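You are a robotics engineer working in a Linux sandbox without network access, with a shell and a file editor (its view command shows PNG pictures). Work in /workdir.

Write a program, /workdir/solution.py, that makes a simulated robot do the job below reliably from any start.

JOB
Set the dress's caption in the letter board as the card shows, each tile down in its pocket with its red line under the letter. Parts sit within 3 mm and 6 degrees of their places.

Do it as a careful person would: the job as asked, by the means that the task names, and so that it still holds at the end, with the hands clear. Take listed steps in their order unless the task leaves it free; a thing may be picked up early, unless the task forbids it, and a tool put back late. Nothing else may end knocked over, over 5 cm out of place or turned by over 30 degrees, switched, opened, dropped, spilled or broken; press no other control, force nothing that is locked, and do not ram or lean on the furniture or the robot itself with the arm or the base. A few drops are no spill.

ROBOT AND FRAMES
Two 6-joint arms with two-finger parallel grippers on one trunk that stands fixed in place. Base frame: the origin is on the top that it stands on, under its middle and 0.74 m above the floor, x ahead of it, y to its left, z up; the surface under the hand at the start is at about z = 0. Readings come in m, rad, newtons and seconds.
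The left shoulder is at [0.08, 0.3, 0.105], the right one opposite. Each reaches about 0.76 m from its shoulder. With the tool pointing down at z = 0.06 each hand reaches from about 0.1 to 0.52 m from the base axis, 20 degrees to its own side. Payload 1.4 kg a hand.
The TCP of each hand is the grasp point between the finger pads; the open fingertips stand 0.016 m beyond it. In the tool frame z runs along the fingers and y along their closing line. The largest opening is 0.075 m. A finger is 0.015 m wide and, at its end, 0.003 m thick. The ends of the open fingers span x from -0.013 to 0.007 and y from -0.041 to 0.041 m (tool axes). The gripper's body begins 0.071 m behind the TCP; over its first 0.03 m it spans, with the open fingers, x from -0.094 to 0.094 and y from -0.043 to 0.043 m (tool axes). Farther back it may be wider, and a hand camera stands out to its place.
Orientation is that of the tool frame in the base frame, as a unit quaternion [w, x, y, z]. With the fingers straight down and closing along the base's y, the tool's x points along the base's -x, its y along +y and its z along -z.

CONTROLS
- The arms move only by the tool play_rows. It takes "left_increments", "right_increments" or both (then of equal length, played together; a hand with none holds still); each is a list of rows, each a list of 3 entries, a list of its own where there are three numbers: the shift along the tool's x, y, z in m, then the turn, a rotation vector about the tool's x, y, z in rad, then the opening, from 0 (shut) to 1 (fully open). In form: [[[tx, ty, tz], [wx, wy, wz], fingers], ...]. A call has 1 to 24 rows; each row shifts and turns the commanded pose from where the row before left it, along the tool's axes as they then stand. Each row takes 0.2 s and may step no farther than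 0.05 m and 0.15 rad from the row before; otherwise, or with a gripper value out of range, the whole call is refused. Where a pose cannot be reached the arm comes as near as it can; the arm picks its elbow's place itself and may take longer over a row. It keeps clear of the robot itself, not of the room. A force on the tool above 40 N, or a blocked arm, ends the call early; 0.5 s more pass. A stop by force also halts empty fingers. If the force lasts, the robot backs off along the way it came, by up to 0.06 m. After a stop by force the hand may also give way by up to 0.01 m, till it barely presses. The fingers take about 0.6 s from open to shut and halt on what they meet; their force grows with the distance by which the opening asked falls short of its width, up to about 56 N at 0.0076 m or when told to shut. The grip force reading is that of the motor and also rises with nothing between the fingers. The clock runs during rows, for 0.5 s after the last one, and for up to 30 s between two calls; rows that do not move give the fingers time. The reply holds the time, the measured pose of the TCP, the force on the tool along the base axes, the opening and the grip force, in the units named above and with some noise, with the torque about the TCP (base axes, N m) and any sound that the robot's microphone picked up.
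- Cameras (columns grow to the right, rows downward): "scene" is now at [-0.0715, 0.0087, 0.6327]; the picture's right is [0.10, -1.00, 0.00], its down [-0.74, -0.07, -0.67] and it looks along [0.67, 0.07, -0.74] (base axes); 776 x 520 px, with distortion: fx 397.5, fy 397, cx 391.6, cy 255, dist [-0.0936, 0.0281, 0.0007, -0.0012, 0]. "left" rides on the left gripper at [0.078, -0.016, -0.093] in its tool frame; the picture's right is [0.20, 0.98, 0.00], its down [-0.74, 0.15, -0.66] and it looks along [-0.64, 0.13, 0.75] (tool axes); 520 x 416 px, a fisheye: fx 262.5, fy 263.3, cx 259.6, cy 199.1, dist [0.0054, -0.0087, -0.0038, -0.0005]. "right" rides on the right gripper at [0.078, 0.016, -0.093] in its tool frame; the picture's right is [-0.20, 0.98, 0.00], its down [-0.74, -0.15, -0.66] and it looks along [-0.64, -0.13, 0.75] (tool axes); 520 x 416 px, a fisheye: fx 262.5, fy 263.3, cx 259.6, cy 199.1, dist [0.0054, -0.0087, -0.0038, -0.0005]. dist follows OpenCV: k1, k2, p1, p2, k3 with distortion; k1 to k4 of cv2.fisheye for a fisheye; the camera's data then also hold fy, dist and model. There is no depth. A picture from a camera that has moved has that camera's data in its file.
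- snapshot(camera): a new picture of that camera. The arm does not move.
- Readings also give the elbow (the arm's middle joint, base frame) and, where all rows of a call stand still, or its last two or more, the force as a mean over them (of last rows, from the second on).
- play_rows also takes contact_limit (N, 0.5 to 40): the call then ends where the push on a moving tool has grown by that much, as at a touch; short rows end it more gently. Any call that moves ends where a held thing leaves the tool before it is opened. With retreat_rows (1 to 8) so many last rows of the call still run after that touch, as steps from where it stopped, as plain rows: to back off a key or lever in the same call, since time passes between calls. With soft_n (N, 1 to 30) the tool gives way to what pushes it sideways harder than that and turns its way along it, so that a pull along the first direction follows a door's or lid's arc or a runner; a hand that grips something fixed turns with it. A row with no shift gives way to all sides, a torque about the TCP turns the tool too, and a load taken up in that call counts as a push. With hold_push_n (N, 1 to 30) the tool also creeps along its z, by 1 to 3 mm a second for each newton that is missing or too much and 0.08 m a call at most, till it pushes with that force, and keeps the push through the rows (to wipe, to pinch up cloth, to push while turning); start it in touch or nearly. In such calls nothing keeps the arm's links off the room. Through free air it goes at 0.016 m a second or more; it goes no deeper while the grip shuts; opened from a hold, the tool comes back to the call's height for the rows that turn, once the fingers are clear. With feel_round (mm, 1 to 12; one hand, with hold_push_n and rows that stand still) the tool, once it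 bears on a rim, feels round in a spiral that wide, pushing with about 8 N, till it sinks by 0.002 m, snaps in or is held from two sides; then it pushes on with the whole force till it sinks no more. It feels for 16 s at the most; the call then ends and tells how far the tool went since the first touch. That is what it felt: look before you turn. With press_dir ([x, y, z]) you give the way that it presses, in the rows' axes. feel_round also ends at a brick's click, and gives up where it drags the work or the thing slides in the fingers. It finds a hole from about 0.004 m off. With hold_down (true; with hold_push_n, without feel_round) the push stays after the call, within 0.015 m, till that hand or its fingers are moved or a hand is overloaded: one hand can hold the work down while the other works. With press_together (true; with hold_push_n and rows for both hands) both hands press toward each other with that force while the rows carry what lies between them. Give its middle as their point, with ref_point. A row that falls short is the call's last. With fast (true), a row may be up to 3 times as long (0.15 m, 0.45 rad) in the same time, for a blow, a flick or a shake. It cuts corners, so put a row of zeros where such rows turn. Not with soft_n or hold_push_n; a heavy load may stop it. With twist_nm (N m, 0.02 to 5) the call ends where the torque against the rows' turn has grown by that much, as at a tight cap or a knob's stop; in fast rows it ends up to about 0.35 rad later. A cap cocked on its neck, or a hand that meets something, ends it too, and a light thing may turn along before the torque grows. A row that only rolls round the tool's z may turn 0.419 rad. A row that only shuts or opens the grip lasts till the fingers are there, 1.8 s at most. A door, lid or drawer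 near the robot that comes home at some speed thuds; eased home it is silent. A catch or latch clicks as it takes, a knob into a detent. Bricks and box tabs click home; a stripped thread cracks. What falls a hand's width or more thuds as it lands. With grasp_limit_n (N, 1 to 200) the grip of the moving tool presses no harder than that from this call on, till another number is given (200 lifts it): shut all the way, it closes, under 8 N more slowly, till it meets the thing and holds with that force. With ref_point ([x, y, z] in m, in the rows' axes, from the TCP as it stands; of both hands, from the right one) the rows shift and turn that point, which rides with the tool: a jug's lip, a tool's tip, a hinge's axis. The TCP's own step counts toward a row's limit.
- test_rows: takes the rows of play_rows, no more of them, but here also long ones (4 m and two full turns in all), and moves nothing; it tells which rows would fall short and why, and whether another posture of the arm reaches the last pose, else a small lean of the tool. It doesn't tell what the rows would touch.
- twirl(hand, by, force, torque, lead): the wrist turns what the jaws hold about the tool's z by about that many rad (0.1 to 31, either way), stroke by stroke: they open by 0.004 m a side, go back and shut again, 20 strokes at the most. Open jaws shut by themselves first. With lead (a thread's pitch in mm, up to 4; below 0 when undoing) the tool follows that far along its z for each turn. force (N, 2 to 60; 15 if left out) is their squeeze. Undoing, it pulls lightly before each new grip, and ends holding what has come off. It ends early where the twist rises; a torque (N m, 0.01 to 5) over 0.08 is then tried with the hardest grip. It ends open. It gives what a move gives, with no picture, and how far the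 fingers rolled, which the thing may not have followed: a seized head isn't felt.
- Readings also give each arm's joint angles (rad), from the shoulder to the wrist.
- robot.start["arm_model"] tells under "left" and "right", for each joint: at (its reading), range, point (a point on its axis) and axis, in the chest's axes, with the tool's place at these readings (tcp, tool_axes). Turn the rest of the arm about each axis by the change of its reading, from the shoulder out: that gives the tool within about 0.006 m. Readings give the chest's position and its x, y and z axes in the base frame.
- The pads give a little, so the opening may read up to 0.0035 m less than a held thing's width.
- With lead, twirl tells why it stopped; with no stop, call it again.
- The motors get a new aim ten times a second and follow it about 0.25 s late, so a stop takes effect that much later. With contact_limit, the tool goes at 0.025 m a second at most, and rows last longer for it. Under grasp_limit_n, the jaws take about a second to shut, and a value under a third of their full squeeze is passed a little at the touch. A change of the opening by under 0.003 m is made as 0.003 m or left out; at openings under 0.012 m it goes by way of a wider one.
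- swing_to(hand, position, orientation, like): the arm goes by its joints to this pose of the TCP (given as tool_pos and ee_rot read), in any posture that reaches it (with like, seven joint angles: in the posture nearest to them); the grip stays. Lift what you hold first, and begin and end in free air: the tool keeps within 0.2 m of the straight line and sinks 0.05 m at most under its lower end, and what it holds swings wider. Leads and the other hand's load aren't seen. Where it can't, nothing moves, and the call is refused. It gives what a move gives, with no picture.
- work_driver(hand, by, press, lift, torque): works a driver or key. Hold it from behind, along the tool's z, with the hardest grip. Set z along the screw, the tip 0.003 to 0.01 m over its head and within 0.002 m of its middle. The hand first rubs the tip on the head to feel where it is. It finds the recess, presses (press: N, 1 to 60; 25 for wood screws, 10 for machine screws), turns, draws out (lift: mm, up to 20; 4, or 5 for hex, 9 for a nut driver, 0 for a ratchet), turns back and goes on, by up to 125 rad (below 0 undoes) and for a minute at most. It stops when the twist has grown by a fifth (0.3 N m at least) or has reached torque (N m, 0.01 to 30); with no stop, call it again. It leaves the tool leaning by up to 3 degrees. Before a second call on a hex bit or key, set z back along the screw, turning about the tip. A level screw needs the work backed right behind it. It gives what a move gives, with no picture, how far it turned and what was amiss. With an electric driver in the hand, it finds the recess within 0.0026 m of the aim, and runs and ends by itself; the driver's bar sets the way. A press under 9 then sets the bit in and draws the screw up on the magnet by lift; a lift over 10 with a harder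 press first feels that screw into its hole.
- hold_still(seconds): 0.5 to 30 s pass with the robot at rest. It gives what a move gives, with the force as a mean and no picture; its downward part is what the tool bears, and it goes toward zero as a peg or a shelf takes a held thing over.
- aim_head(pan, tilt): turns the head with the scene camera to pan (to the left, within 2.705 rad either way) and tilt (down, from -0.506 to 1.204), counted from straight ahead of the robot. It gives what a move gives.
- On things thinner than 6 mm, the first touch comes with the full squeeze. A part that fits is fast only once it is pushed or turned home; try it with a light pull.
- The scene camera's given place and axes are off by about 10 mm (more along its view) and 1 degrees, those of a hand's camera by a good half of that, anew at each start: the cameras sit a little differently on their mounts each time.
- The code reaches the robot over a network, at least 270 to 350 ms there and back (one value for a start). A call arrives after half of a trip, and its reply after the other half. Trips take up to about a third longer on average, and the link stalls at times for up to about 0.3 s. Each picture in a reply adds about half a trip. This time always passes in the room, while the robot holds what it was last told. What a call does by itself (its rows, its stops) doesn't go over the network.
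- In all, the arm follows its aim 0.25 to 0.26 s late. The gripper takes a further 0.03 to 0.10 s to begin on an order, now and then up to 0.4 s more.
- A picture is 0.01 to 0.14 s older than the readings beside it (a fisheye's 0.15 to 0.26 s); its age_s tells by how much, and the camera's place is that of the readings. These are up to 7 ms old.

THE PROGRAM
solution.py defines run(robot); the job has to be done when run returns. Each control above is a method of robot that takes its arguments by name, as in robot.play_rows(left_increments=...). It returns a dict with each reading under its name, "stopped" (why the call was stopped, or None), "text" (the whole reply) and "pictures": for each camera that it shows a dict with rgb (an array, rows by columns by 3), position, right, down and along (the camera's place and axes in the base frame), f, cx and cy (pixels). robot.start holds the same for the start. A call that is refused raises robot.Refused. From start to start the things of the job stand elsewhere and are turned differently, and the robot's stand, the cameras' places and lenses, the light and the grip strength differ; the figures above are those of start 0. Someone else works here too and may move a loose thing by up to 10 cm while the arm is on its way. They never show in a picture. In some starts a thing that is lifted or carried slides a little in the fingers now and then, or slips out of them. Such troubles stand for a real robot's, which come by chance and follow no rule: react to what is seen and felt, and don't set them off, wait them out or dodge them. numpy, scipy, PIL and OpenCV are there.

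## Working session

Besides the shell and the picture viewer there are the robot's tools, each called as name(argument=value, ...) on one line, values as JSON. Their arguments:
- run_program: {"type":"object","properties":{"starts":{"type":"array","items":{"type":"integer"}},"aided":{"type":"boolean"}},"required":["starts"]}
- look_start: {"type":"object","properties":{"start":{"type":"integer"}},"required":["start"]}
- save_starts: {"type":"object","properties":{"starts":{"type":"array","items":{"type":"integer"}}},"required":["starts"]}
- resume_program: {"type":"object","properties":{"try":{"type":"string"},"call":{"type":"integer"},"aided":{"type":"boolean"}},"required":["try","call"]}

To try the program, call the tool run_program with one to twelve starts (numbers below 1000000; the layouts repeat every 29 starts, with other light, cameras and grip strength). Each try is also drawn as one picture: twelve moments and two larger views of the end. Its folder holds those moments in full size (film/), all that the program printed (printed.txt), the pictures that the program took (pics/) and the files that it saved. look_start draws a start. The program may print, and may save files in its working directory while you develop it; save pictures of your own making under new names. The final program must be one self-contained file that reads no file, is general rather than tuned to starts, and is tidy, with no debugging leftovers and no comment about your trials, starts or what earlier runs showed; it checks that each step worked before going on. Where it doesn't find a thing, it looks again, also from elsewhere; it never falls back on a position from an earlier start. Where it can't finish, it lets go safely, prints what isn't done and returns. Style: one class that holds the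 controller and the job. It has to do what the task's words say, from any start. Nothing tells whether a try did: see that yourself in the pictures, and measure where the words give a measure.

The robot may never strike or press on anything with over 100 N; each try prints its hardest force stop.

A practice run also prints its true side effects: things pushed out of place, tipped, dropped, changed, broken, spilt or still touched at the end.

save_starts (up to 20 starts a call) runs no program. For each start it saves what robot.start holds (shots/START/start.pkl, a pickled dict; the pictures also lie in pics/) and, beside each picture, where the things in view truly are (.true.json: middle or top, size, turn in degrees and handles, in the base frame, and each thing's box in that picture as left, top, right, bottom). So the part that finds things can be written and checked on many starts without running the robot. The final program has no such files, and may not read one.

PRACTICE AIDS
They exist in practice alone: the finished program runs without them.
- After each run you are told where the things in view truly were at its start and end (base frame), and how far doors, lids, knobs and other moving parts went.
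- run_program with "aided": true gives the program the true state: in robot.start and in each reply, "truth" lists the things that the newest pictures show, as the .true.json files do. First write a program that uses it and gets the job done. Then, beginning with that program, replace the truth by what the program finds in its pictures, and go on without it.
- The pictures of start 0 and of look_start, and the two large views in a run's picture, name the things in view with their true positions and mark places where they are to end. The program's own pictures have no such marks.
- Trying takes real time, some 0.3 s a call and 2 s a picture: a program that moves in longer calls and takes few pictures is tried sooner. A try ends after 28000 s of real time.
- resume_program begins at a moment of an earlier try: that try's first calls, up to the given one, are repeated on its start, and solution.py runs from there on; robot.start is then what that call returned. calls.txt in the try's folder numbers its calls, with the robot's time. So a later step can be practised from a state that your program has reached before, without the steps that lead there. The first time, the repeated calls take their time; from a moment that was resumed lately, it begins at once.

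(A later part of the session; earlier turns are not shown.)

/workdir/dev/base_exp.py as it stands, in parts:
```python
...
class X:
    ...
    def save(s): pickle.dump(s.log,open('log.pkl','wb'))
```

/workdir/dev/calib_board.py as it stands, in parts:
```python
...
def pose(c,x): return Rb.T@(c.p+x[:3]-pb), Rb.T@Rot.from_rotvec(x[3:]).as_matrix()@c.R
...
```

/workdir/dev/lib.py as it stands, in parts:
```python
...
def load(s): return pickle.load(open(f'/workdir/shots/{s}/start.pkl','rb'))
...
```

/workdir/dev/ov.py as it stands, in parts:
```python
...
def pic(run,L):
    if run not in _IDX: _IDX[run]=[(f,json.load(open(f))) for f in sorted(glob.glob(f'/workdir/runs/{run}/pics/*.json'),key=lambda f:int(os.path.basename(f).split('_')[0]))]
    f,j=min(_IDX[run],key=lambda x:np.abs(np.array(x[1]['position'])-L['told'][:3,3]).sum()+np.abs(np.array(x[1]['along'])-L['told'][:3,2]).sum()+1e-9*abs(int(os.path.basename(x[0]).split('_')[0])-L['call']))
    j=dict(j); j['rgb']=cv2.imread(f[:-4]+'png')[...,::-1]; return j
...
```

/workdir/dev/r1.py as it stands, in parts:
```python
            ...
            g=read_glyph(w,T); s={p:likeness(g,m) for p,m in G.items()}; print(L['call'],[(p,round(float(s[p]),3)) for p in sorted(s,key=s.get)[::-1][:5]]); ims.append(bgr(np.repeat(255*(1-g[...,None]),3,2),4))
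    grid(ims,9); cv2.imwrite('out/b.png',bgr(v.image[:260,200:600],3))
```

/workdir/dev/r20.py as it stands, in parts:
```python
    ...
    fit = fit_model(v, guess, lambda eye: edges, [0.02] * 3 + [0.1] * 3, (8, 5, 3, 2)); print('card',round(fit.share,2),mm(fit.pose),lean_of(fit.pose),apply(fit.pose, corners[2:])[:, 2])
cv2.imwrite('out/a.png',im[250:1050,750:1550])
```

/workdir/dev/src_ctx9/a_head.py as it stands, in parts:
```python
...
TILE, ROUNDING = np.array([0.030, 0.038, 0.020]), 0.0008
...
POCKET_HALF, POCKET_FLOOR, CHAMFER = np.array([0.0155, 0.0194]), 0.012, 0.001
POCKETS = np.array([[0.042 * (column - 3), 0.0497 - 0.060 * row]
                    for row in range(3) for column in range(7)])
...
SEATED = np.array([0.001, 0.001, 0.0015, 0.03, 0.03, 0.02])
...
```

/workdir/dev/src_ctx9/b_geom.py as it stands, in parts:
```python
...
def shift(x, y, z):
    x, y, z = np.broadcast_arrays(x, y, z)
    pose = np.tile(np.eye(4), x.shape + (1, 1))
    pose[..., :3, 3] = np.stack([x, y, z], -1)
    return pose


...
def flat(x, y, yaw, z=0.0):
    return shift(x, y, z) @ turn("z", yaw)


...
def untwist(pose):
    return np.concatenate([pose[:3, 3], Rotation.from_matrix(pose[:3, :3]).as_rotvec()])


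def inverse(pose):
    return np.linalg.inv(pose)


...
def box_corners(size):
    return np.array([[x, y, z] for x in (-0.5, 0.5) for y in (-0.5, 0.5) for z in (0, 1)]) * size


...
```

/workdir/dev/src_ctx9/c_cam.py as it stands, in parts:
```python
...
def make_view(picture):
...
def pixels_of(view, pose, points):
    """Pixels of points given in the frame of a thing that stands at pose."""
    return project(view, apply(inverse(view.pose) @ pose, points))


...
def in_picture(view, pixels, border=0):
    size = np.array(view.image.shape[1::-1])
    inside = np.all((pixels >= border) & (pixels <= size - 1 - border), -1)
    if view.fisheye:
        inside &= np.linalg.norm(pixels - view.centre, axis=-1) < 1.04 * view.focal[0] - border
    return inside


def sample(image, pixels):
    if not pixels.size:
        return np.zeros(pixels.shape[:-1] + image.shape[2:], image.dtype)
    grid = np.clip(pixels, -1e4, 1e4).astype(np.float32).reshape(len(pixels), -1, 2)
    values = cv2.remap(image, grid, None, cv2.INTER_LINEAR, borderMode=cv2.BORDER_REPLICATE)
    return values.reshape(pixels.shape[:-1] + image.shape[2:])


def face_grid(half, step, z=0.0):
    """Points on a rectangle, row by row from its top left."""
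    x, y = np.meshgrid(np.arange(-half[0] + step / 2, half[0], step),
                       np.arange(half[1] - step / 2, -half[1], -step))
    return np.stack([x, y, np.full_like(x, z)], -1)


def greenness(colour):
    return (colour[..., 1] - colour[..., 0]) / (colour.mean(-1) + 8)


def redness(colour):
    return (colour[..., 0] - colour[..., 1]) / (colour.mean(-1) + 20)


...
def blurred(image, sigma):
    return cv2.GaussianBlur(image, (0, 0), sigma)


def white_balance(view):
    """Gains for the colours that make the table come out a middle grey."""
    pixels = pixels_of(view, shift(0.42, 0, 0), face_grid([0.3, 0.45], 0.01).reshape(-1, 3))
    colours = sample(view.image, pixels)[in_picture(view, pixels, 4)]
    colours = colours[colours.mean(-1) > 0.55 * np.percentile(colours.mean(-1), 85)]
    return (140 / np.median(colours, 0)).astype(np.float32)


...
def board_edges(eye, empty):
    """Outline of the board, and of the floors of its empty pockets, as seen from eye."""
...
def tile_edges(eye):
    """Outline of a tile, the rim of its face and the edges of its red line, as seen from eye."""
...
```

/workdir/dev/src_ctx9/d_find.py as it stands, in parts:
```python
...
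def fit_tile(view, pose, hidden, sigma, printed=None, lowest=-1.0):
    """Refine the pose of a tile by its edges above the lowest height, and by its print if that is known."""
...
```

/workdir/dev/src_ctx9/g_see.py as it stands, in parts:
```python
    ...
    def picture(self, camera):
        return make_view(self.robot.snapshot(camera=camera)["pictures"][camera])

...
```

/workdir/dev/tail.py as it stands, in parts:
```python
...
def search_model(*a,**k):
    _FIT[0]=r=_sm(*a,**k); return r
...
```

run_program(starts=[290,294,295,298,302,306,309,311,313,314,315,318])

```text
start 290: the program ran to its end; ended at 1642 s after 698 calls; force stops 0; side effects: none; picture: runs/043_start290/film.png
truly, at the start (base frame, m): letter board middle [0.48, 0.0, 0.01], turned -90.0 degrees; letter tile middle [0.317, 0.064, 0.01], turned -92.0 degrees; letter tile middle [0.467, -0.334, 0.01], turned 106.0 degrees; letter tile middle [0.428, -0.226, 0.01], turned 10.0 degrees; letter tile middle [0.442, 0.334, 0.01], turned 153.0 degrees; letter tile middle [0.445, -0.398, 0.01], turned -42.0 degrees; letter tile middle [0.422, 0.428, 0.01], turned -55.0 degrees; letter tile middle [0.27, 0.154, 0.01], turned 35.0 degrees; letter tile middle [0.327, -0.011, 0.01], turned 143.0 degrees; letter tile middle [0.483, 0.266, 0.01], turned -24.0 degrees; letter tile middle [0.418, 0.202, 0.01], turned 124.0 degrees; letter tile middle [0.615, -0.286, 0.01], turned -35.0 degrees; letter tile middle [0.576, -0.375, 0.01], turned -124.0 degrees; letter tile middle [0.536, -0.278, 0.01], turned -11.0 degrees; letter tile middle [0.261, -0.254, 0.01], turned -78.0 degrees; letter tile middle [0.644, 0.111, 0.01], turned -12.0 degrees
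truly, at the end (base frame, m): letter board middle [0.48, 0.0, 0.01], turned -90.0 degrees; letter tile middle [0.53, 0.0, 0.022], turned -90.0 degrees; letter tile middle [0.53, -0.042, 0.022], turned -90.0 degrees; letter tile middle [0.53, 0.043, 0.022], turned -90.0 degrees; letter tile middle [0.53, 0.126, 0.022], turned -90.0 degrees; letter tile middle [0.53, 0.085, 0.022], turned -90.0 degrees; letter tile middle [0.529, -0.085, 0.022], turned -90.0 degrees; letter tile middle [0.47, 0.126, 0.022], turned -90.0 degrees; letter tile middle [0.47, 0.084, 0.022], turned -90.0 degrees; letter tile middle [0.47, 0.041, 0.022], turned -90.0 degrees; letter tile middle [0.47, 0.0, 0.022], turned -90.0 degrees; letter tile middle [0.47, -0.042, 0.022], turned -90.0 degrees; letter tile middle [0.41, 0.126, 0.022], turned -90.0 degrees; letter tile middle [0.41, 0.084, 0.022], turned -90.0 degrees; letter tile middle [0.411, 0.041, 0.022], turned -90.0 degrees; letter tile middle [0.41, -0.041, 0.022], turned -90.0 degrees

start 294: the program ran to its end; ended at 1873 s after 821 calls; force stops 0; side effects: none; picture: runs/043_start294/film.png
truly, at the start (base frame, m): letter board middle [0.435, -0.03, 0.01], turned 0.0 degrees; letter tile middle [0.303, 0.34, 0.01], turned 145.0 degrees; letter tile middle [0.557, -0.269, 0.01], turned -21.0 degrees; letter tile middle [0.141, -0.241, 0.01], turned 22.0 degrees; letter tile middle [0.414, 0.23, 0.01], turned -150.0 degrees; letter tile middle [0.434, -0.181, 0.01], turned 23.0 degrees; letter tile middle [0.329, 0.238, 0.01], turned 79.0 degrees; letter tile middle [0.484, 0.327, 0.01], turned 75.0 degrees; letter tile middle [0.542, 0.125, 0.01], turned 73.0 degrees; letter tile middle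 [0.245, 0.157, 0.01], turned 141.0 degrees; letter tile middle [0.58, 0.217, 0.01], turned -17.0 degrees; letter tile middle [0.36, -0.305, 0.01], turned -43.0 degrees; letter tile middle [0.497, -0.348, 0.01], turned -88.0 degrees; letter tile middle [0.218, -0.309, 0.01], turned -74.0 degrees; letter tile middle [0.584, -0.203, 0.01], turned 48.0 degrees; letter tile middle [0.43, 0.15, 0.01], turned 118.0 degrees
truly, at the end (base frame, m): letter board middle [0.435, -0.03, 0.01], turned 0.0 degrees; letter tile middle [0.435, 0.02, 0.022], turned 0.0 degrees; letter tile middle [0.394, -0.04, 0.022], turned 0.0 degrees; letter tile middle [0.394, 0.02, 0.022], turned 0.0 degrees; letter tile middle [0.309, 0.02, 0.022], turned 0.0 degrees; letter tile middle [0.477, 0.02, 0.022], turned -1.0 degrees; letter tile middle [0.519, 0.02, 0.022], turned 0.0 degrees; letter tile middle [0.309, -0.04, 0.022], turned 0.0 degrees; letter tile middle [0.351, -0.04, 0.022], turned 0.0 degrees; letter tile middle [0.351, 0.02, 0.022], turned 0.0 degrees; letter tile middle [0.435, -0.04, 0.022], turned 1.0 degrees; letter tile middle [0.477, -0.04, 0.022], turned 0.0 degrees; letter tile middle [0.309, -0.1, 0.022], turned -1.0 degrees; letter tile middle [0.392, -0.1, 0.022], turned -1.0 degrees; letter tile middle [0.351, -0.1, 0.022], turned -1.0 degrees; letter tile middle [0.477, -0.1, 0.022], turned -1.0 degrees

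start 295: the program ran to its end; ended at 1783 s after 772 calls; force stops 0; side effects: none; picture: runs/043_start295/film.png
truly, at the start (base frame, m): letter board middle [0.536, -0.051, 0.01], turned -90.0 degrees; letter tile middle [0.638, 0.298, 0.01], turned 100.0 degrees; letter tile middle [0.578, -0.306, 0.01], turned 149.0 degrees; letter tile middle [0.419, -0.324, 0.01], turned -135.0 degrees; letter tile middle [0.437, 0.268, 0.01], turned -173.0 degrees; letter tile middle [0.476, -0.255, 0.01], turned 26.0 degrees; letter tile middle [0.388, 0.327, 0.01], turned 58.0 degrees; letter tile middle [0.407, 0.158, 0.01], turned 163.0 degrees; letter tile middle [0.582, 0.22, 0.01], turned 40.0 degrees; letter tile middle [0.327, -0.033, 0.01], turned -135.0 degrees; letter tile middle [0.257, 0.112, 0.01], turned -62.0 degrees; letter tile middle [0.675, -0.296, 0.01], turned -119.0 degrees; letter tile middle [0.378, -0.207, 0.01], turned 149.0 degrees; letter tile middle [0.508, -0.466, 0.01], turned -81.0 degrees; letter tile middle [0.23, -0.345, 0.01], turned 128.0 degrees; letter tile middle [0.33, 0.216, 0.01], turned 38.0 degrees
truly, at the end (base frame, m): letter board middle [0.536, -0.051, 0.01], turned -90.0 degrees; letter tile middle [0.586, 0.075, 0.022], turned -90.0 degrees; letter tile middle [0.526, -0.009, 0.022], turned -91.0 degrees; letter tile middle [0.586, -0.009, 0.022], turned -91.0 degrees; letter tile middle [0.586, -0.051, 0.022], turned -90.0 degrees; letter tile middle [0.586, -0.092, 0.022], turned -90.0 degrees; letter tile middle [0.586, -0.134, 0.022], turned -90.0 degrees; letter tile middle [0.525, 0.075, 0.022], turned -90.0 degrees; letter tile middle [0.526, 0.033, 0.022], turned -90.0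 degrees; letter tile middle [0.586, 0.034, 0.022], turned -90.0 degrees; letter tile middle [0.527, -0.051, 0.022], turned -90.0 degrees; letter tile middle [0.526, -0.093, 0.022], turned -90.0 degrees; letter tile middle [0.466, 0.075, 0.022], turned -90.0 degrees; letter tile middle [0.465, -0.009, 0.022], turned -90.0 degrees; letter tile middle [0.466, 0.033, 0.022], turned -90.0 degrees; letter tile middle [0.467, -0.093, 0.022], turned -90.0 degrees

start 298: the program ran to its end; ended at 1639 s after 742 calls; force stops 0; side effects: none; picture: runs/043_start298/film.png
truly, at the start (base frame, m): letter board middle [0.548, 0.051, 0.01], turned 94.0 degrees; letter tile middle [0.279, 0.274, 0.01], turned -179.0 degrees; letter tile middle [0.523, -0.25, 0.01], turned 179.0 degrees; letter tile middle [0.542, -0.183, 0.01], turned 105.0 degrees; letter tile middle [0.424, 0.263, 0.01], turned 141.0 degrees; letter tile middle [0.323, 0.074, 0.01], turned 7.0 degrees; letter tile middle [0.289, 0.135, 0.01], turned -97.0 degrees; letter tile middle [0.37, 0.369, 0.01], turned 164.0 degrees; letter tile middle [0.377, -0.053, 0.01], turned -25.0 degrees; letter tile middle [0.213, 0.281, 0.01], turned -38.0 degrees; letter tile middle [0.477, 0.332, 0.01], turned 82.0 degrees; letter tile middle [0.706, -0.269, 0.01], turned 158.0 degrees; letter tile middle [0.247, -0.227, 0.01], turned 172.0 degrees; letter tile middle [0.41, -0.311, 0.01], turned 119.0 degrees; letter tile middle [0.256, -0.114, 0.01], turned 64.0 degrees; letter tile middle [0.496, 0.416, 0.01], turned 138.0 degrees
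truly, at the end (base frame, m): letter board middle [0.548, 0.051, 0.01], turned 94.0 degrees; letter tile middle [0.508, -0.078, 0.022], turned 93.0 degrees; letter tile middle [0.505, -0.036, 0.022], turned 94.0 degrees; letter tile middle [0.502, 0.005, 0.022], turned 94.0 degrees; letter tile middle [0.499, 0.047, 0.022], turned 94.0 degrees; letter tile middle [0.562, 0.009, 0.022], turned 94.0 degrees; letter tile middle [0.493, 0.131, 0.022], turned 94.0 degrees; letter tile middle [0.568, -0.074, 0.022], turned 94.0 degrees; letter tile middle [0.565, -0.033, 0.022], turned 94.0 degrees; letter tile middle [0.495, 0.089, 0.022], turned 95.0 degrees; letter tile middle [0.558, 0.051, 0.022], turned 95.0 degrees; letter tile middle [0.555, 0.093, 0.022], turned 94.0 degrees; letter tile middle [0.627, -0.07, 0.022], turned 94.0 degrees; letter tile middle [0.625, -0.028, 0.022], turned 94.0 degrees; letter tile middle [0.621, 0.014, 0.022], turned 94.0 degrees; letter tile middle [0.615, 0.098, 0.022], turned 94.0 degrees

start 302: the program ran to its end; ended at 1631 s after 749 calls; force stops 0; side effects: none; picture: runs/043_start302/film.png
truly, at the start (base frame, m): letter board middle [0.522, 0.049, 0.01], turned -92.0 degrees; letter tile middle [0.682, 0.402, 0.01], turned -143.0 degrees; letter tile middle [0.411, -0.154, 0.01], turned -109.0 degrees; letter tile middle [0.39, -0.235, 0.01], turned -61.0 degrees; letter tile middle [0.681, 0.193, 0.01], turned 41.0 degrees; letter tile middle [0.689, -0.031, 0.01], turned -158.0 degrees; letter tile middle [0.466, 0.375, 0.01], turned -62.0 degrees; letter tile middle [0.325, 0.35, 0.01], turned -119.0 degrees; letter tile middle [0.366, 0.121, 0.01], turned 81.0 degrees; letter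 tile middle [0.364, 0.046, 0.01], turned 174.0 degrees; letter tile middle [0.577, 0.289, 0.01], turned 150.0 degrees; letter tile middle [0.289, -0.147, 0.01], turned 130.0 degrees; letter tile middle [0.295, -0.021, 0.01], turned -169.0 degrees; letter tile middle [0.505, -0.199, 0.01], turned 142.0 degrees; letter tile middle [0.682, -0.227, 0.01], turned 71.0 degrees; letter tile middle [0.687, 0.306, 0.01], turned 23.0 degrees
truly, at the end (base frame, m): letter board middle [0.522, 0.049, 0.01], turned -92.0 degrees; letter tile middle [0.571, 0.048, 0.022], turned -92.0 degrees; letter tile middle [0.575, 0.131, 0.022], turned -92.0 degrees; letter tile middle [0.573, 0.09, 0.022], turned -91.0 degrees; letter tile middle [0.576, 0.174, 0.022], turned -92.0 degrees; letter tile middle [0.514, 0.092, 0.022], turned -91.0 degrees; letter tile middle [0.57, -0.037, 0.022], turned -92.0 degrees; letter tile middle [0.517, 0.176, 0.022], turned -92.0 degrees; letter tile middle [0.514, 0.134, 0.022], turned -92.0 degrees; letter tile middle [0.57, 0.006, 0.022], turned -91.0 degrees; letter tile middle [0.512, 0.049, 0.022], turned -92.0 degrees; letter tile middle [0.51, 0.008, 0.022], turned -92.0 degrees; letter tile middle [0.456, 0.178, 0.022], turned -92.0 degrees; letter tile middle [0.453, 0.093, 0.022], turned -92.0 degrees; letter tile middle [0.455, 0.135, 0.022], turned -91.0 degrees; letter tile middle [0.45, 0.01, 0.022], turned -91.0 degrees

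start 306: the program ran to its end; ended at 1831 s after 789 calls; force stops 0; side effects: none; picture: runs/043_start306/film.png
truly, at the start (base frame, m): letter board middle [0.543, -0.016, 0.01], turned -178.0 degrees; letter tile middle [0.314, 0.334, 0.01], turned -105.0 degrees; letter tile middle [0.596, -0.383, 0.01], turned -131.0 degrees; letter tile middle [0.282, -0.211, 0.01], turned 115.0 degrees; letter tile middle [0.473, 0.35, 0.01], turned -107.0 degrees; letter tile middle [0.531, -0.361, 0.01], turned 30.0 degrees; letter tile middle [0.447, 0.143, 0.01], turned 161.0 degrees; letter tile middle [0.308, -0.018, 0.01], turned 117.0 degrees; letter tile middle [0.769, 0.309, 0.01], turned -172.0 degrees; letter tile middle [0.277, 0.214, 0.01], turned -167.0 degrees; letter tile middle [0.292, 0.148, 0.01], turned -109.0 degrees; letter tile middle [0.664, -0.285, 0.01], turned 76.0 degrees; letter tile middle [0.399, -0.197, 0.01], turned -140.0 degrees; letter tile middle [0.523, -0.26, 0.01], turned 143.0 degrees; letter tile middle [0.479, -0.196, 0.01], turned 175.0 degrees; letter tile middle [0.472, 0.263, 0.01], turned -27.0 degrees
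truly, at the end (base frame, m): letter board middle [0.521, -0.013, 0.01], turned -178.0 degrees; letter tile middle [0.648, -0.06, 0.022], turned -179.0 degrees; letter tile middle [0.607, -0.06, 0.022], turned -178.0 degrees; letter tile middle [0.565, -0.063, 0.022], turned -178.0 degrees; letter tile middle [0.522, -0.063, 0.022], turned -180.0 degrees; letter tile middle [0.48, -0.065, 0.022], turned -179.0 degrees; letter tile middle [0.439, -0.066, 0.022], turned -178.0 degrees; letter tile middle [0.646, 0.0, 0.022], turned -178.0 degrees; letter tile middle [0.604, -0.001, 0.022], turned -178.0 degrees; letter tile middle [0.562, -0.002, 0.022], turned -178.0 degrees; letter tile middle [0.52, -0.004, 0.022], turned -178.0 degrees; letter tile middle [0.478, -0.005, 0.022], turned -178.0 degrees; letter tile middle [0.645, 0.06, 0.022], turned -178.0 degrees; letter tile middle [0.56, 0.058, 0.022], turned -178.0 degrees; letter tile middle [0.602, 0.06, 0.022], turned -178.0 degrees; letter tile middle [0.476, 0.055, 0.022], turned -178.0 degrees

start 309: the program ran to its end; ended at 1670 s after 737 calls; force stops 0; side effects: none; picture: runs/043_start309/film.png
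truly, at the start (base frame, m): letter board middle [0.53, 0.05, 0.01], turned -90.0 degrees; letter tile middle [0.529, 0.303, 0.01], turned -46.0 degrees; letter tile middle [0.393, -0.358, 0.01], turned -101.0 degrees; letter tile middle [0.597, -0.172, 0.01], turned -107.0 degrees; letter tile middle [0.396, 0.001, 0.01], turned -87.0 degrees; letter tile middle [0.271, -0.005, 0.01], turned -11.0 degrees; letter tile middle [0.418, 0.239, 0.01], turned -176.0 degrees; letter tile middle [0.313, 0.391, 0.01], turned -114.0 degrees; letter tile middle [0.359, 0.238, 0.01], turned -171.0 degrees; letter tile middle [0.348, 0.1, 0.01], turned 62.0 degrees; letter tile middle [0.409, 0.335, 0.01], turned -102.0 degrees; letter tile middle [0.322, -0.163, 0.01], turned 101.0 degrees; letter tile middle [0.714, -0.154, 0.01], turned 44.0 degrees; letter tile middle [0.478, -0.325, 0.01], turned 116.0 degrees; letter tile middle [0.462, -0.188, 0.01], turned -86.0 degrees; letter tile middle [0.595, 0.361, 0.01], turned 26.0 degrees
truly, at the end (base frame, m): letter board middle [0.53, 0.05, 0.01], turned -90.0 degrees; letter tile middle [0.58, 0.05, 0.022], turned -90.0 degrees; letter tile middle [0.52, 0.092, 0.022], turned -90.0 degrees; letter tile middle [0.58, 0.091, 0.022], turned -90.0 degrees; letter tile middle [0.58, 0.176, 0.022], turned -90.0 degrees; letter tile middle [0.58, 0.008, 0.022], turned -90.0 degrees; letter tile middle [0.58, -0.034, 0.022], turned -90.0 degrees; letter tile middle [0.52, 0.176, 0.022], turned -90.0 degrees; letter tile middle [0.521, 0.134, 0.022], turned -90.0 degrees; letter tile middle [0.58, 0.134, 0.022], turned -90.0 degrees; letter tile middle [0.521, 0.007, 0.022], turned -90.0 degrees; letter tile middle [0.52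, 0.05, 0.022], turned -89.0 degrees; letter tile middle [0.46, 0.176, 0.022], turned -90.0 degrees; letter tile middle [0.46, 0.134, 0.022], turned -90.0 degrees; letter tile middle [0.46, 0.092, 0.022], turned -89.0 degrees; letter tile middle [0.46, 0.008, 0.022], turned -90.0 degrees

start 311: the program ran to its end; ended at 1510 s after 657 calls; force stops 0; side effects: none; picture: runs/043_start311/film.png
truly, at the start (base frame, m): letter board middle [0.442, -0.017, 0.01], turned -86.0 degrees; letter tile middle [0.446, 0.253, 0.01], turned -89.0 degrees; letter tile middle [0.218, -0.219, 0.01], turned -173.0 degrees; letter tile middle [0.505, -0.278, 0.01], turned -4.0 degrees; letter tile middle [0.541, 0.235, 0.01], turned 119.0 degrees; letter tile middle [0.286, -0.315, 0.01], turned 72.0 degrees; letter tile middle [0.515, 0.367, 0.01], turned 102.0 degrees; letter tile middle [0.552, 0.299, 0.01], turned -106.0 degrees; letter tile middle [0.389, 0.231, 0.01], turned 78.0 degrees; letter tile middle [0.441, 0.371, 0.01], turned -51.0 degrees; letter tile middle [0.326, 0.36, 0.01], turned -102.0 degrees; letter tile middle [0.191, -0.063, 0.01], turned 82.0 degrees; letter tile middle [0.261, -0.126, 0.01], turned -173.0 degrees; letter tile middle [0.283, -0.4, 0.01], turned -67.0 degrees; letter tile middle [0.282, -0.021, 0.01], turned 41.0 degrees; letter tile middle [0.386, -0.262, 0.01], turned -68.0 degrees
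truly, at the end (base frame, m): letter board middle [0.442, -0.017, 0.01], turned -86.0 degrees; letter tile middle [0.492, -0.014, 0.022], turned -86.0 degrees; letter tile middle [0.429, 0.024, 0.022], turned -86.0 degrees; letter tile middle [0.489, 0.029, 0.022], turned -86.0 degrees; letter tile middle [0.483, 0.111, 0.022], turned -86.0 degrees; letter tile middle [0.495, -0.055, 0.022], turned -86.0 degrees; letter tile middle [0.498, -0.098, 0.022], turned -86.0 degrees; letter tile middle [0.423, 0.107, 0.022], turned -86.0 degrees; letter tile middle [0.426, 0.066, 0.022], turned -86.0 degrees; letter tile middle [0.486, 0.07, 0.022], turned -86.0 degrees; letter tile middle [0.432, -0.018, 0.022], turned -86.0 degrees; letter tile middle [0.435, -0.06, 0.022], turned -86.0 degrees; letter tile middle [0.363, 0.104, 0.022], turned -86.0 degrees; letter tile middle [0.367, 0.061, 0.022], turned -86.0 degrees; letter tile middle [0.37, 0.02, 0.022], turned -86.0 degrees; letter tile middle [0.375, -0.064, 0.022], turned -86.0 degrees

start 313: the program ran to its end; ended at 1506 s after 680 calls; force stops 0; side effects: none; picture: runs/043_start313/film.png
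truly, at the start (base frame, m): letter board middle [0.48, 0.05, 0.01], turned -90.0 degrees; letter tile middle [0.251, 0.234, 0.01], turned 34.0 degrees; letter tile middle [0.441, -0.264, 0.01], turned 10.0 degrees; letter tile middle [0.254, -0.241, 0.01], turned -17.0 degrees; letter tile middle [0.695, 0.41, 0.01], turned -107.0 degrees; letter tile middle [0.252, -0.071, 0.01], turned 139.0 degrees; letter tile middle [0.357, 0.433, 0.01], turned -69.0 degrees; letter tile middle [0.483, 0.324, 0.01], turned 68.0 degrees; letter tile middle [0.426, 0.467, 0.01], turned 114.0 degrees; letter tile middle [0.352, 0.319, 0.01], turned 18.0 degrees; letter tile middle [0.258, 0.162, 0.01], turned 74.0 degrees; letter tile middle [0.468, -0.2, 0.01], turned 43.0 degrees; letter tile middle [0.312, 0.089, 0.01], turned -50.0 degrees; letter tile middle [0.597, -0.258, 0.01], turned -62.0 degrees; letter tile middle [0.516, -0.344, 0.01], turned 75.0 degrees; letter tile middle [0.616, 0.132, 0.01], turned 152.0 degrees
truly, at the end (base frame, m): letter board middle [0.48, 0.05, 0.01], turned -90.0 degrees; letter tile middle [0.531, 0.05, 0.022], turned -90.0 degrees; letter tile middle [0.47, 0.091, 0.022], turned -90.0 degrees; letter tile middle [0.53, 0.091, 0.022], turned -90.0 degrees; letter tile middle [0.53, 0.176, 0.022], turned -90.0 degrees; letter tile middle [0.53, 0.008, 0.022], turned -91.0 degrees; letter tile middle [0.53, -0.034, 0.022], turned -91.0 degrees; letter tile middle [0.471, 0.176, 0.022], turned -90.0 degrees; letter tile middle [0.471, 0.134, 0.022], turned -90.0 degrees; letter tile middle [0.53, 0.134, 0.022], turned -90.0 degrees; letter tile middle [0.47, 0.008, 0.022], turned -90.0 degrees; letter tile middle [0.471, 0.05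, 0.022], turned -90.0 degrees; letter tile middle [0.41, 0.177, 0.022], turned -90.0 degrees; letter tile middle [0.411, 0.134, 0.022], turned -90.0 degrees; letter tile middle [0.41, 0.092, 0.022], turned -91.0 degrees; letter tile middle [0.411, 0.009, 0.022], turned -90.0 degrees

start 314: the program ran to its end; ended at 1440 s after 654 calls; force stops 0; side effects: none; picture: runs/043_start314/film.png
truly, at the start (base frame, m): letter board middle [0.412, 0.044, 0.01], turned -92.0 degrees; letter tile middle [0.517, 0.427, 0.01], turned -119.0 degrees; letter tile middle [0.234, -0.217, 0.01], turned 78.0 degrees; letter tile middle [0.659, -0.272, 0.01], turned -142.0 degrees; letter tile middle [0.41, 0.268, 0.01], turned 58.0 degrees; letter tile middle [0.338, -0.149, 0.01], turned 166.0 degrees; letter tile middle [0.266, 0.225, 0.01], turned -61.0 degrees; letter tile middle [0.252, 0.116, 0.01], turned -30.0 degrees; letter tile middle [0.514, 0.248, 0.01], turned -174.0 degrees; letter tile middle [0.514, 0.318, 0.01], turned 165.0 degrees; letter tile middle [0.378, 0.401, 0.01], turned 73.0 degrees; letter tile middle [0.575, -0.048, 0.01], turned -72.0 degrees; letter tile middle [0.24, 0.03, 0.01], turned 54.0 degrees; letter tile middle [0.542, -0.161, 0.01], turned -179.0 degrees; letter tile middle [0.595, -0.124, 0.01], turned -155.0 degrees; letter tile middle [0.137, 0.228, 0.01], turned 30.0 degrees
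truly, at the end (base frame, m): letter board middle [0.412, 0.044, 0.01], turned -92.0 degrees; letter tile middle [0.466, 0.168, 0.022], turned -92.0 degrees; letter tile middle [0.403, 0.086, 0.022], turned -92.0 degrees; letter tile middle [0.462, 0.085, 0.022], turned -92.0 degrees; letter tile middle [0.462, 0.042, 0.022], turned -92.0 degrees; letter tile middle [0.46, 0.0, 0.022], turned -92.0 degrees; letter tile middle [0.459, -0.042, 0.022], turned -92.0 degrees; letter tile middle [0.406, 0.17, 0.022], turned -92.0 degrees; letter tile middle [0.405, 0.128, 0.022], turned -92.0 degrees; letter tile middle [0.464, 0.126, 0.022], turned -92.0 degrees; letter tile middle [0.4, 0.002, 0.022], turned -92.0 degrees; letter tile middle [0.402, 0.044, 0.022], turned -92.0 degrees; letter tile middle [0.345, 0.171, 0.022], turned -92.0 degrees; letter tile middle [0.344, 0.13, 0.022], turned -92.0 degrees; letter tile middle [0.343, 0.088, 0.022], turned -92.0 degrees; letter tile middle [0.341, 0.004, 0.022], turned -92.0 degrees

start 315: the program ran to its end; ended at 1360 s after 642 calls; force stops 0; side effects: none; picture: runs/043_start315/film.png
truly, at the start (base frame, m): letter board middle [0.393, 0.014, 0.01], turned 6.0 degrees; letter tile middle [0.507, 0.343, 0.01], turned -3.0 degrees; letter tile middle [0.582, -0.213, 0.01], turned 55.0 degrees; letter tile middle [0.429, -0.182, 0.01], turned 21.0 degrees; letter tile middle [0.587, 0.171, 0.01], turned 176.0 degrees; letter tile middle [0.498, -0.207, 0.01], turned -17.0 degrees; letter tile middle [0.157, 0.227, 0.01], turned -139.0 degrees; letter tile middle [0.384, 0.193, 0.01], turned -153.0 degrees; letter tile middle [0.44, 0.36, 0.01], turned 56.0 degrees; letter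 tile middle [0.45, 0.185, 0.01], turned 84.0 degrees; letter tile middle [0.431, 0.267, 0.01], turned -80.0 degrees; letter tile middle [0.202, -0.322, 0.01], turned 82.0 degrees; letter tile middle [0.377, -0.356, 0.01], turned 134.0 degrees; letter tile middle [0.335, -0.461, 0.01], turned 100.0 degrees; letter tile middle [0.547, -0.298, 0.01], turned -18.0 degrees; letter tile middle [0.364, 0.269, 0.01], turned 154.0 degrees
truly, at the end (base frame, m): letter board middle [0.393, 0.014, 0.01], turned 6.0 degrees; letter tile middle [0.388, 0.063, 0.022], turned 6.0 degrees; letter tile middle [0.304, 0.055, 0.022], turned 6.0 degrees; letter tile middle [0.346, 0.059, 0.022], turned 6.0 degrees; letter tile middle [0.262, 0.051, 0.022], turned 6.0 degrees; letter tile middle [0.352, -0.001, 0.022], turned 6.0 degrees; letter tile middle [0.471, 0.071, 0.022], turned 6.0 degrees; letter tile middle [0.268, -0.009, 0.022], turned 6.0 degrees; letter tile middle [0.31, -0.005, 0.022], turned 6.0 degrees; letter tile middle [0.43, 0.067, 0.022], turned 6.0 degrees; letter tile middle [0.435, 0.008, 0.022], turned 5.0 degrees; letter tile middle [0.393, 0.003, 0.022], turned 7.0 degrees; letter tile middle [0.275, -0.069, 0.022], turned 6.0 degrees; letter tile middle [0.317, -0.064, 0.022], turned 6.0 degrees; letter tile middle [0.358, -0.061, 0.022], turned 6.0 degrees; letter tile middle [0.442, -0.052, 0.022], turned 6.0 degrees

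start 318: the program ran to its end; ended at 1855 s after 791 calls; force stops 0; side effects: none; picture: runs/043_start318/film.png
truly, at the start (base frame, m): letter board middle [0.53, -0.05, 0.01], turned -90.0 degrees; letter tile middle [0.474, 0.228, 0.01], turned -93.0 degrees; letter tile middle [0.291, -0.236, 0.01], turned 4.0 degrees; letter tile middle [0.586, -0.292, 0.01], turned 22.0 degrees; letter tile middle [0.618, 0.341, 0.01], turned 85.0 degrees; letter tile middle [0.359, -0.269, 0.01], turned 132.0 degrees; letter tile middle [0.323, 0.369, 0.01], turned 85.0 degrees; letter tile middle [0.553, 0.186, 0.01], turned -126.0 degrees; letter tile middle [0.21, 0.227, 0.01], turned 125.0 degrees; letter tile middle [0.363, 0.146, 0.01], turned 158.0 degrees; letter tile middle [0.241, 0.111, 0.01], turned 21.0 degrees; letter tile middle [0.455, -0.419, 0.01], turned -170.0 degrees; letter tile middle [0.481, -0.305, 0.01], turned -127.0 degrees; letter tile middle [0.294, -0.105, 0.01], turned 151.0 degrees; letter tile middle [0.539, -0.381, 0.01], turned 22.0 degrees; letter tile middle [0.382, 0.223, 0.01], turned 131.0 degrees
truly, at the end (base frame, m): letter board middle [0.53, -0.05, 0.01], turned -90.0 degrees; letter tile middle [0.58, -0.05, 0.022], turned -90.0 degrees; letter tile middle [0.58, -0.092, 0.022], turned -90.0 degrees; letter tile middle [0.58, -0.008, 0.022], turned -89.0 degrees; letter tile middle [0.58, 0.076, 0.022], turned -90.0 degrees; letter tile middle [0.52, -0.008, 0.022], turned -90.0 degrees; letter tile middle [0.58, -0.134, 0.022], turned -90.0 degrees; letter tile middle [0.52, 0.076, 0.022], turned -90.0 degrees; letter tile middle [0.52, 0.034, 0.022], turned -90.0 degrees; letter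 tile middle [0.58, 0.034, 0.022], turned -90.0 degrees; letter tile middle [0.52, -0.092, 0.022], turned -91.0 degrees; letter tile middle [0.52, -0.051, 0.022], turned -90.0 degrees; letter tile middle [0.46, 0.077, 0.022], turned -90.0 degrees; letter tile middle [0.46, -0.008, 0.022], turned -90.0 degrees; letter tile middle [0.46, 0.034, 0.022], turned -90.0 degrees; letter tile middle [0.46, -0.092, 0.022], turned -90.0 degrees
```

```bash
cd /workdir/runs; cmp 043_start290/solution.py ../solution.py && echo same; wc -c 043_*/printed.txt | head -12 | awk '{printf "%s ",$1}'; echo; head -5 043_start290/calls.txt | cut -c1-220; tail -3 043_start290/calls.txt | cut -c1-220; ls 043_start290/film; ls -t 043_start290/pics | head -4; cat 043_start290/pics/$(ls 043_start290/pics | sort -n | grep json | tail -1) | head -c 700; echo; for d in 043_*; do echo $d $(grep -ciE "stop|left the tool|thud" $d/calls.txt) rests $(grep -c hold_still $d/calls.txt) heads $(grep -c aim_head $d/calls.txt); done; python -c "
import cv2,glob; print(cv2.imread(sorted(glob.glob('043_start290/film/*'))[-1]).shape)"
```

```text
same
0 0 0 0 0 0 0 0 0 0 0 0 
1 1.2 s swing_to
2 2.2 s swing_to
3 8.0 s play_rows
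4 11.1 s play_rows
5 12.1 s swing_to
696 1635.9 s play_rows
697 1641.0 s play_rows
698 1642.2 s swing_to
00_0s.png
01_39s.png
02_106s.png
03_163s.png
04_247s.png
05_402s.png
06_558s.png
07_860s.png
08_1018s.png
09_1191s.png
10_1470s.png
11_1642s.png
000_left.json
000_left.png
000_right.json
000_right.png
{"position": [0.4797, 0.2643, 0.1244], "right": [0.9102, 0.4003, -0.1066], "down": [0.1551, -0.0907, 0.9838], "along": [0.3841, -0.9119, -0.1446], "f": 262.5, "cx": 259.6, "cy": 199.1, "fy": 263.3, "dist": [0.0054, -0.0087, -0.0038, -0.0005], "model": "fisheye", "age_s": 0.254}
043_start290 0 rests 1 heads 1
043_start294 0 rests 1 heads 1
043_start295 0 rests 0 heads 1
043_start298 0 rests 0 heads 1
043_start302 0 rests 2 heads 1
043_start306 0 rests 1 heads 2
043_start309 0 rests 0 heads 1
043_start311 0 rests 1 heads 3
043_start313 0 rests 2 heads 1
043_start314 0 rests 1 heads 2
043_start315 0 rests 4 heads 1
043_start318 0 rests 0 heads 1
(400, 640, 3)
```

```bash
cd /workdir/dev; cat > fin.py <<'E'
from lib import *
import glob,json
from PIL import Image
run=sys.argv[1]; B=eval(sys.argv[2]); cells=[]
for s,(x,y,a) in B.items():
    d=f'/workdir/runs/{run}_start{s}/pics'; fs=sorted(glob.glob(d+'/*.json'),key=lambda f:int(os.path.basename(f).split('_')[0]))
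    last=int(os.path.basename(fs[-1]).split('_')[0]); n=len(open(d+'/../calls.txt').readlines())
    board=flat(x,y,np.radians(a)); G=face_grid([.17,.115],.0008,.032); best=np.zeros(G.shape[:2]); img=np.zeros(G.shape,np.float32); used=[]
    calls=[l.split() for l in open(d+'/../calls.txt')]; k=0
    views=[]
    for f in fs[-3:]:
        p=json.load(open(f)); p['rgb']=np.array(Image.open(f[:-4]+'png').convert('RGB')); v=make_view(p)
        px=pixels_of(v,board,G); cov=in_picture(v,px,3); im=sample(v.image,px)*cov[...,None]
        red=(redness(im)>.3)&(im[...,0]>60); views.append((red.sum()*cov.mean(),im,os.path.basename(f)))
    _,im,f=max(views,key=lambda t:t[0]); im=np.clip(im*230/np.percentile(im,97),0,255).astype(np.uint8)
    cv2.putText(im,f'{s} {f[:-5]} of {n}',(3,14),0,.45,(255,255,0),1); cells.append(im)
while len(cells)%3: cells.append(cells[0]*0)
Image.fromarray(np.vstack([np.hstack(cells[i:i+3]) for i in range(0,len(cells),3)])).save('out/a.png')
E
ls ../runs/043_start290/pics | wc -l; ls ../runs/043_start290/pics | sort -n | tail -6 | tr '\n' ' '; python fin.py 043 "{290:(.48,0,-90),294:(.435,-.03,0),295:(.536,-.051,-90),298:(.548,.051,94),302:(.522,.049,-92),306:(.521,-.013,-178),309:(.53,.05,-90),311:(.442,-.017,-86),313:(.48,.05,-90),314:(.412,.044,-92),315:(.393,.014,6),318:(.53,-.05,-90)}"
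```

```text
432
743_right.json 743_right.png 750_left.json 750_left.png 753_left.json 753_left.png 
```

View /workdir/dev/out/a.png

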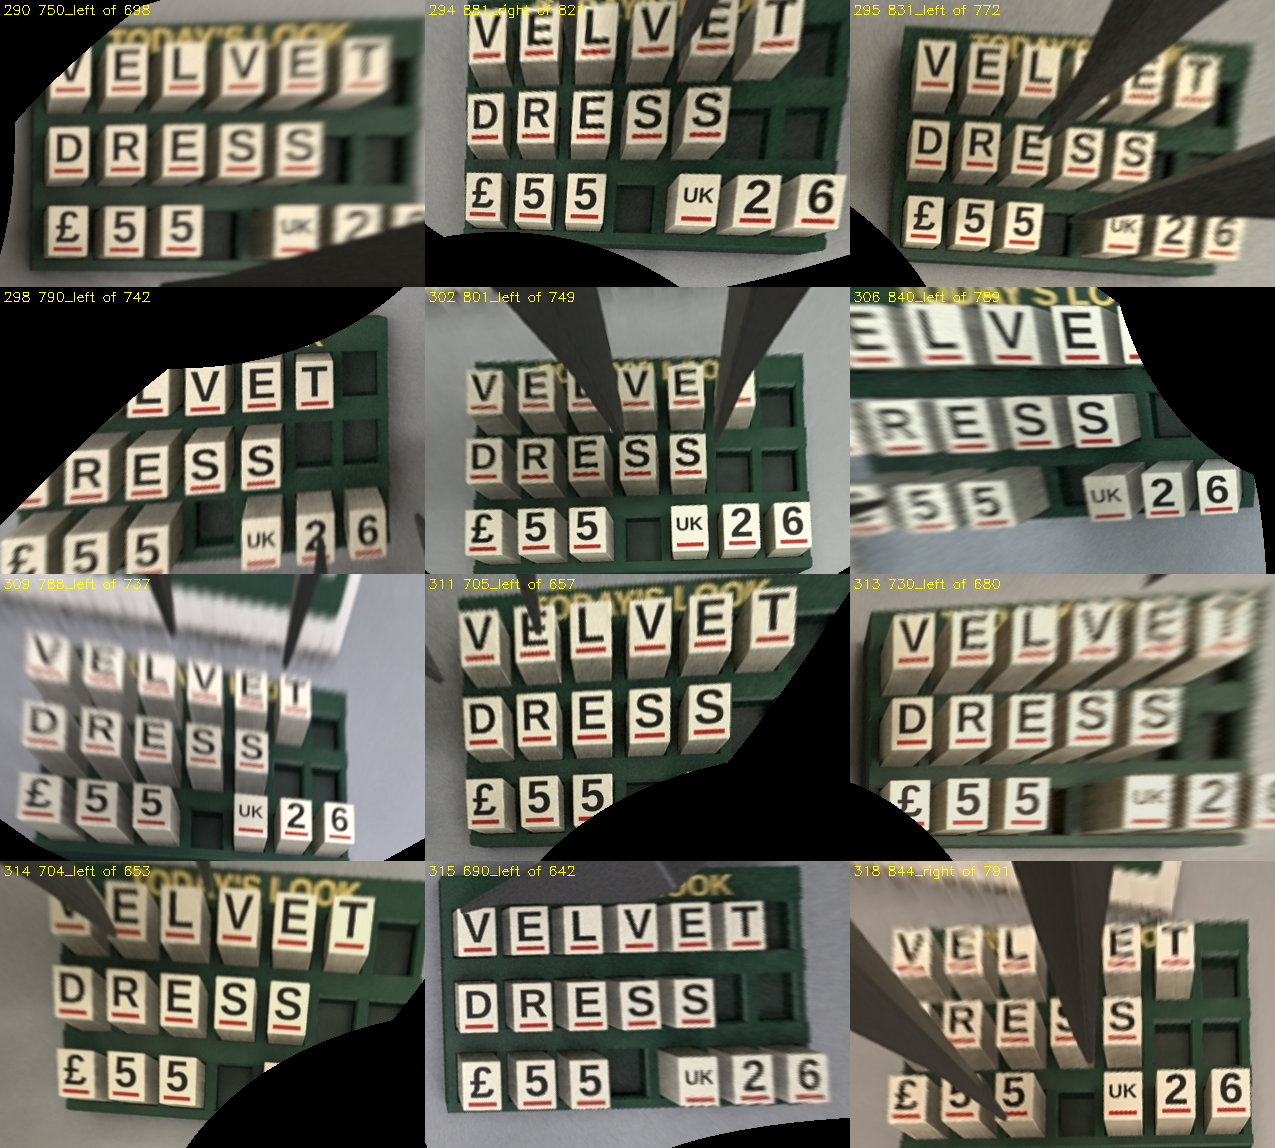

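```bash
cd /workdir/dev; cat > fin2.py <<'E'
from lib import *
import glob,json
from PIL import Image
run=sys.argv[1]; B=eval(sys.argv[2]); ends=[]; rests=[]
def view(f):
    p=json.load(open(f)); p['rgb']=np.array(Image.open(f[:-4]+'png').convert('RGB')); return make_view(p)
FILLED=[0,1,2,3,4,5,7,8,9,10,11,14,15,16,18,19,20]
for s,(x,y,a) in B.items():
    d=f'/workdir/runs/{run}_start{s}'; fs=sorted(glob.glob(d+'/pics/*.json'),key=lambda f:int(os.path.basename(f).split('_')[0]))[3:]
    calls=[l.split()[3] for l in open(d+'/calls.txt')]; snaps=np.cumsum([c=='snapshot' for c in calls]); assert snaps[-1]==len(fs),(snaps[-1],len(fs))
    for i,c in enumerate(calls):
        if c=='hold_still':
            im=cv2.resize(np.array(Image.open(fs[snaps[i]-1][:-4]+'png').convert('RGB')),(260,208)); cv2.putText(im,f'{s} call {i+1}',(3,14),0,.45,(255,255,0),1); rests.append(im)
    im=np.array(Image.open(sorted(glob.glob(d+'/film/*'))[-1]).convert('RGB')); g=(greenness(blurred(im.astype(np.float32),1))>.2)&(im.mean(-1)<70)
    v=view(d+'/pics/000_scene.json'); im=cv2.resize(im[110:300,190:460],(420,295),interpolation=cv2.INTER_CUBIC); cv2.putText(im,str(s),(3,14),0,.5,(255,255,0),1); ends.append(im)
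    board=flat(x,y,np.radians(a)); out={}
    for f in fs[::-1][:4]:
        v=view(f)
        if not v.fisheye: continue
        v.image*=white_balance(v); piv=(inverse(board)@v.pose)[:3,3]
        def model(eye):
            E=[]
            for k in FILLED[:-2]:
                e=tile_edges(eye-[*POCKETS[k],POCKET_FLOOR]); e[:,:3]+=[*POCKETS[k],POCKET_FLOOR]; E.append(e[e[:,2]>.03])
            return np.concatenate(E+[board_edges(eye,[6,12,13,17])])
        hid=np.zeros(v.image.shape[:2],np.uint8)
        fit=search_model(v,board,model,[.005]*3+[.04]*3,60,hid,piv,.7)
        if fit.share<.45: continue
        for k in (19,20):
            seat=fit.pose@shift(*POCKETS[k],POCKET_FLOOR)
            if not in_picture(v,pixels_of(v,seat,box_corners(TILE)),4).all(): continue
            t=fit_tile(v,seat,hid,SEATED*3,None,seat[2,3]+.008)
            if t.clear and t.count>out.get(k,(0,))[0]: out[k]=(t.count,untwist(inverse(seat)@t.pose))
    print(s,*[f"{'26'[k-19]}: "+(np.array2string(np.r_[out[k][1][:3]*1e3,np.degrees(out[k][1][3:])],precision=1,floatmode='fixed',suppress_small=True) if k in out else 'not measured') for k in (19,20)])
def grid(c,n,f):
    c=c+[c[0]*0]*(-len(c)%n); Image.fromarray(np.vstack([np.hstack(c[i:i+n]) for i in range(0,len(c),n)])).save(f)
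grid(ends,3,'out/a.png'); grid(rests,5,'out/b.png')
E
python fin2.py 043 "{290:(.48,0,-90),294:(.435,-.03,0),295:(.536,-.051,-90),298:(.548,.051,94),302:(.522,.049,-92),306:(.521,-.013,-178),309:(.53,.05,-90),311:(.442,-.017,-86),313:(.48,.05,-90),314:(.412,.044,-92),315:(.393,.014,6),318:(.53,-.05,-90)}"
```

```text
290 2: [-0.5 -0.1  0.8  0.4  0.2  0.1] 6: [-1.3 -0.5  0.6  0.2  0.3  0.2]
294 2: [-0.5 -0.9 -0.6 -1.6 -1.1 -0.4] 6: [ 0.1 -0.2 -0.5 -1.8 -1.6 -0.5]
295 2: [ 0.4  0.1 -0.5  0.7  0.6 -0.4] 6: [ 0.4  0.9 -1.1  1.1 -0.4 -1.1]
298 2: [-0.3  0.2  0.1 -1.7  0.1 -0.0] 6: [-0.2 -0.1 -0.3 -1.8 -0.4 -0.0]
302 2: [0.4 0.4 0.1 0.8 0.0 0.6] 6: [0.3 0.6 0.1 0.6 0.2 1.0]
306 2: [ 1.1  0.7  1.1 -1.0  0.7 -0.3] 6: [ 0.2  1.2  0.8 -0.3  1.2  0.1]
309 2: [-0.3  0.7  0.0  1.1  0.1  0.6] 6: [-0.6  0.4  0.2  0.9  0.4  0.5]
311 2: [ 0.3  0.3  1.8  0.6  1.1 -0.1] 6: [-0.2  0.6  0.3  1.0 -0.6  0.8]
313 2: [ 1.0  0.6  1.6  0.7  0.9 -0.5] 6: [ 0.4 -0.3  0.2  1.3 -0.8  0.5]
314 2: [ 1.0  0.3  0.6 -0.2  1.2  0.1] 6: [ 0.8  0.2  0.7 -0.2  1.3 -0.0]
315 2: [ 0.5  0.2 -0.3 -0.8 -0.7  0.3] 6: [ 0.1  0.4 -0.3 -0.4 -1.1 -0.5]
318 2: [-0.8  1.8 -1.0  1.3  0.1 -0.5] 6: [-0.9 -2.2  2.0  0.1 -1.9 -1.6]
```

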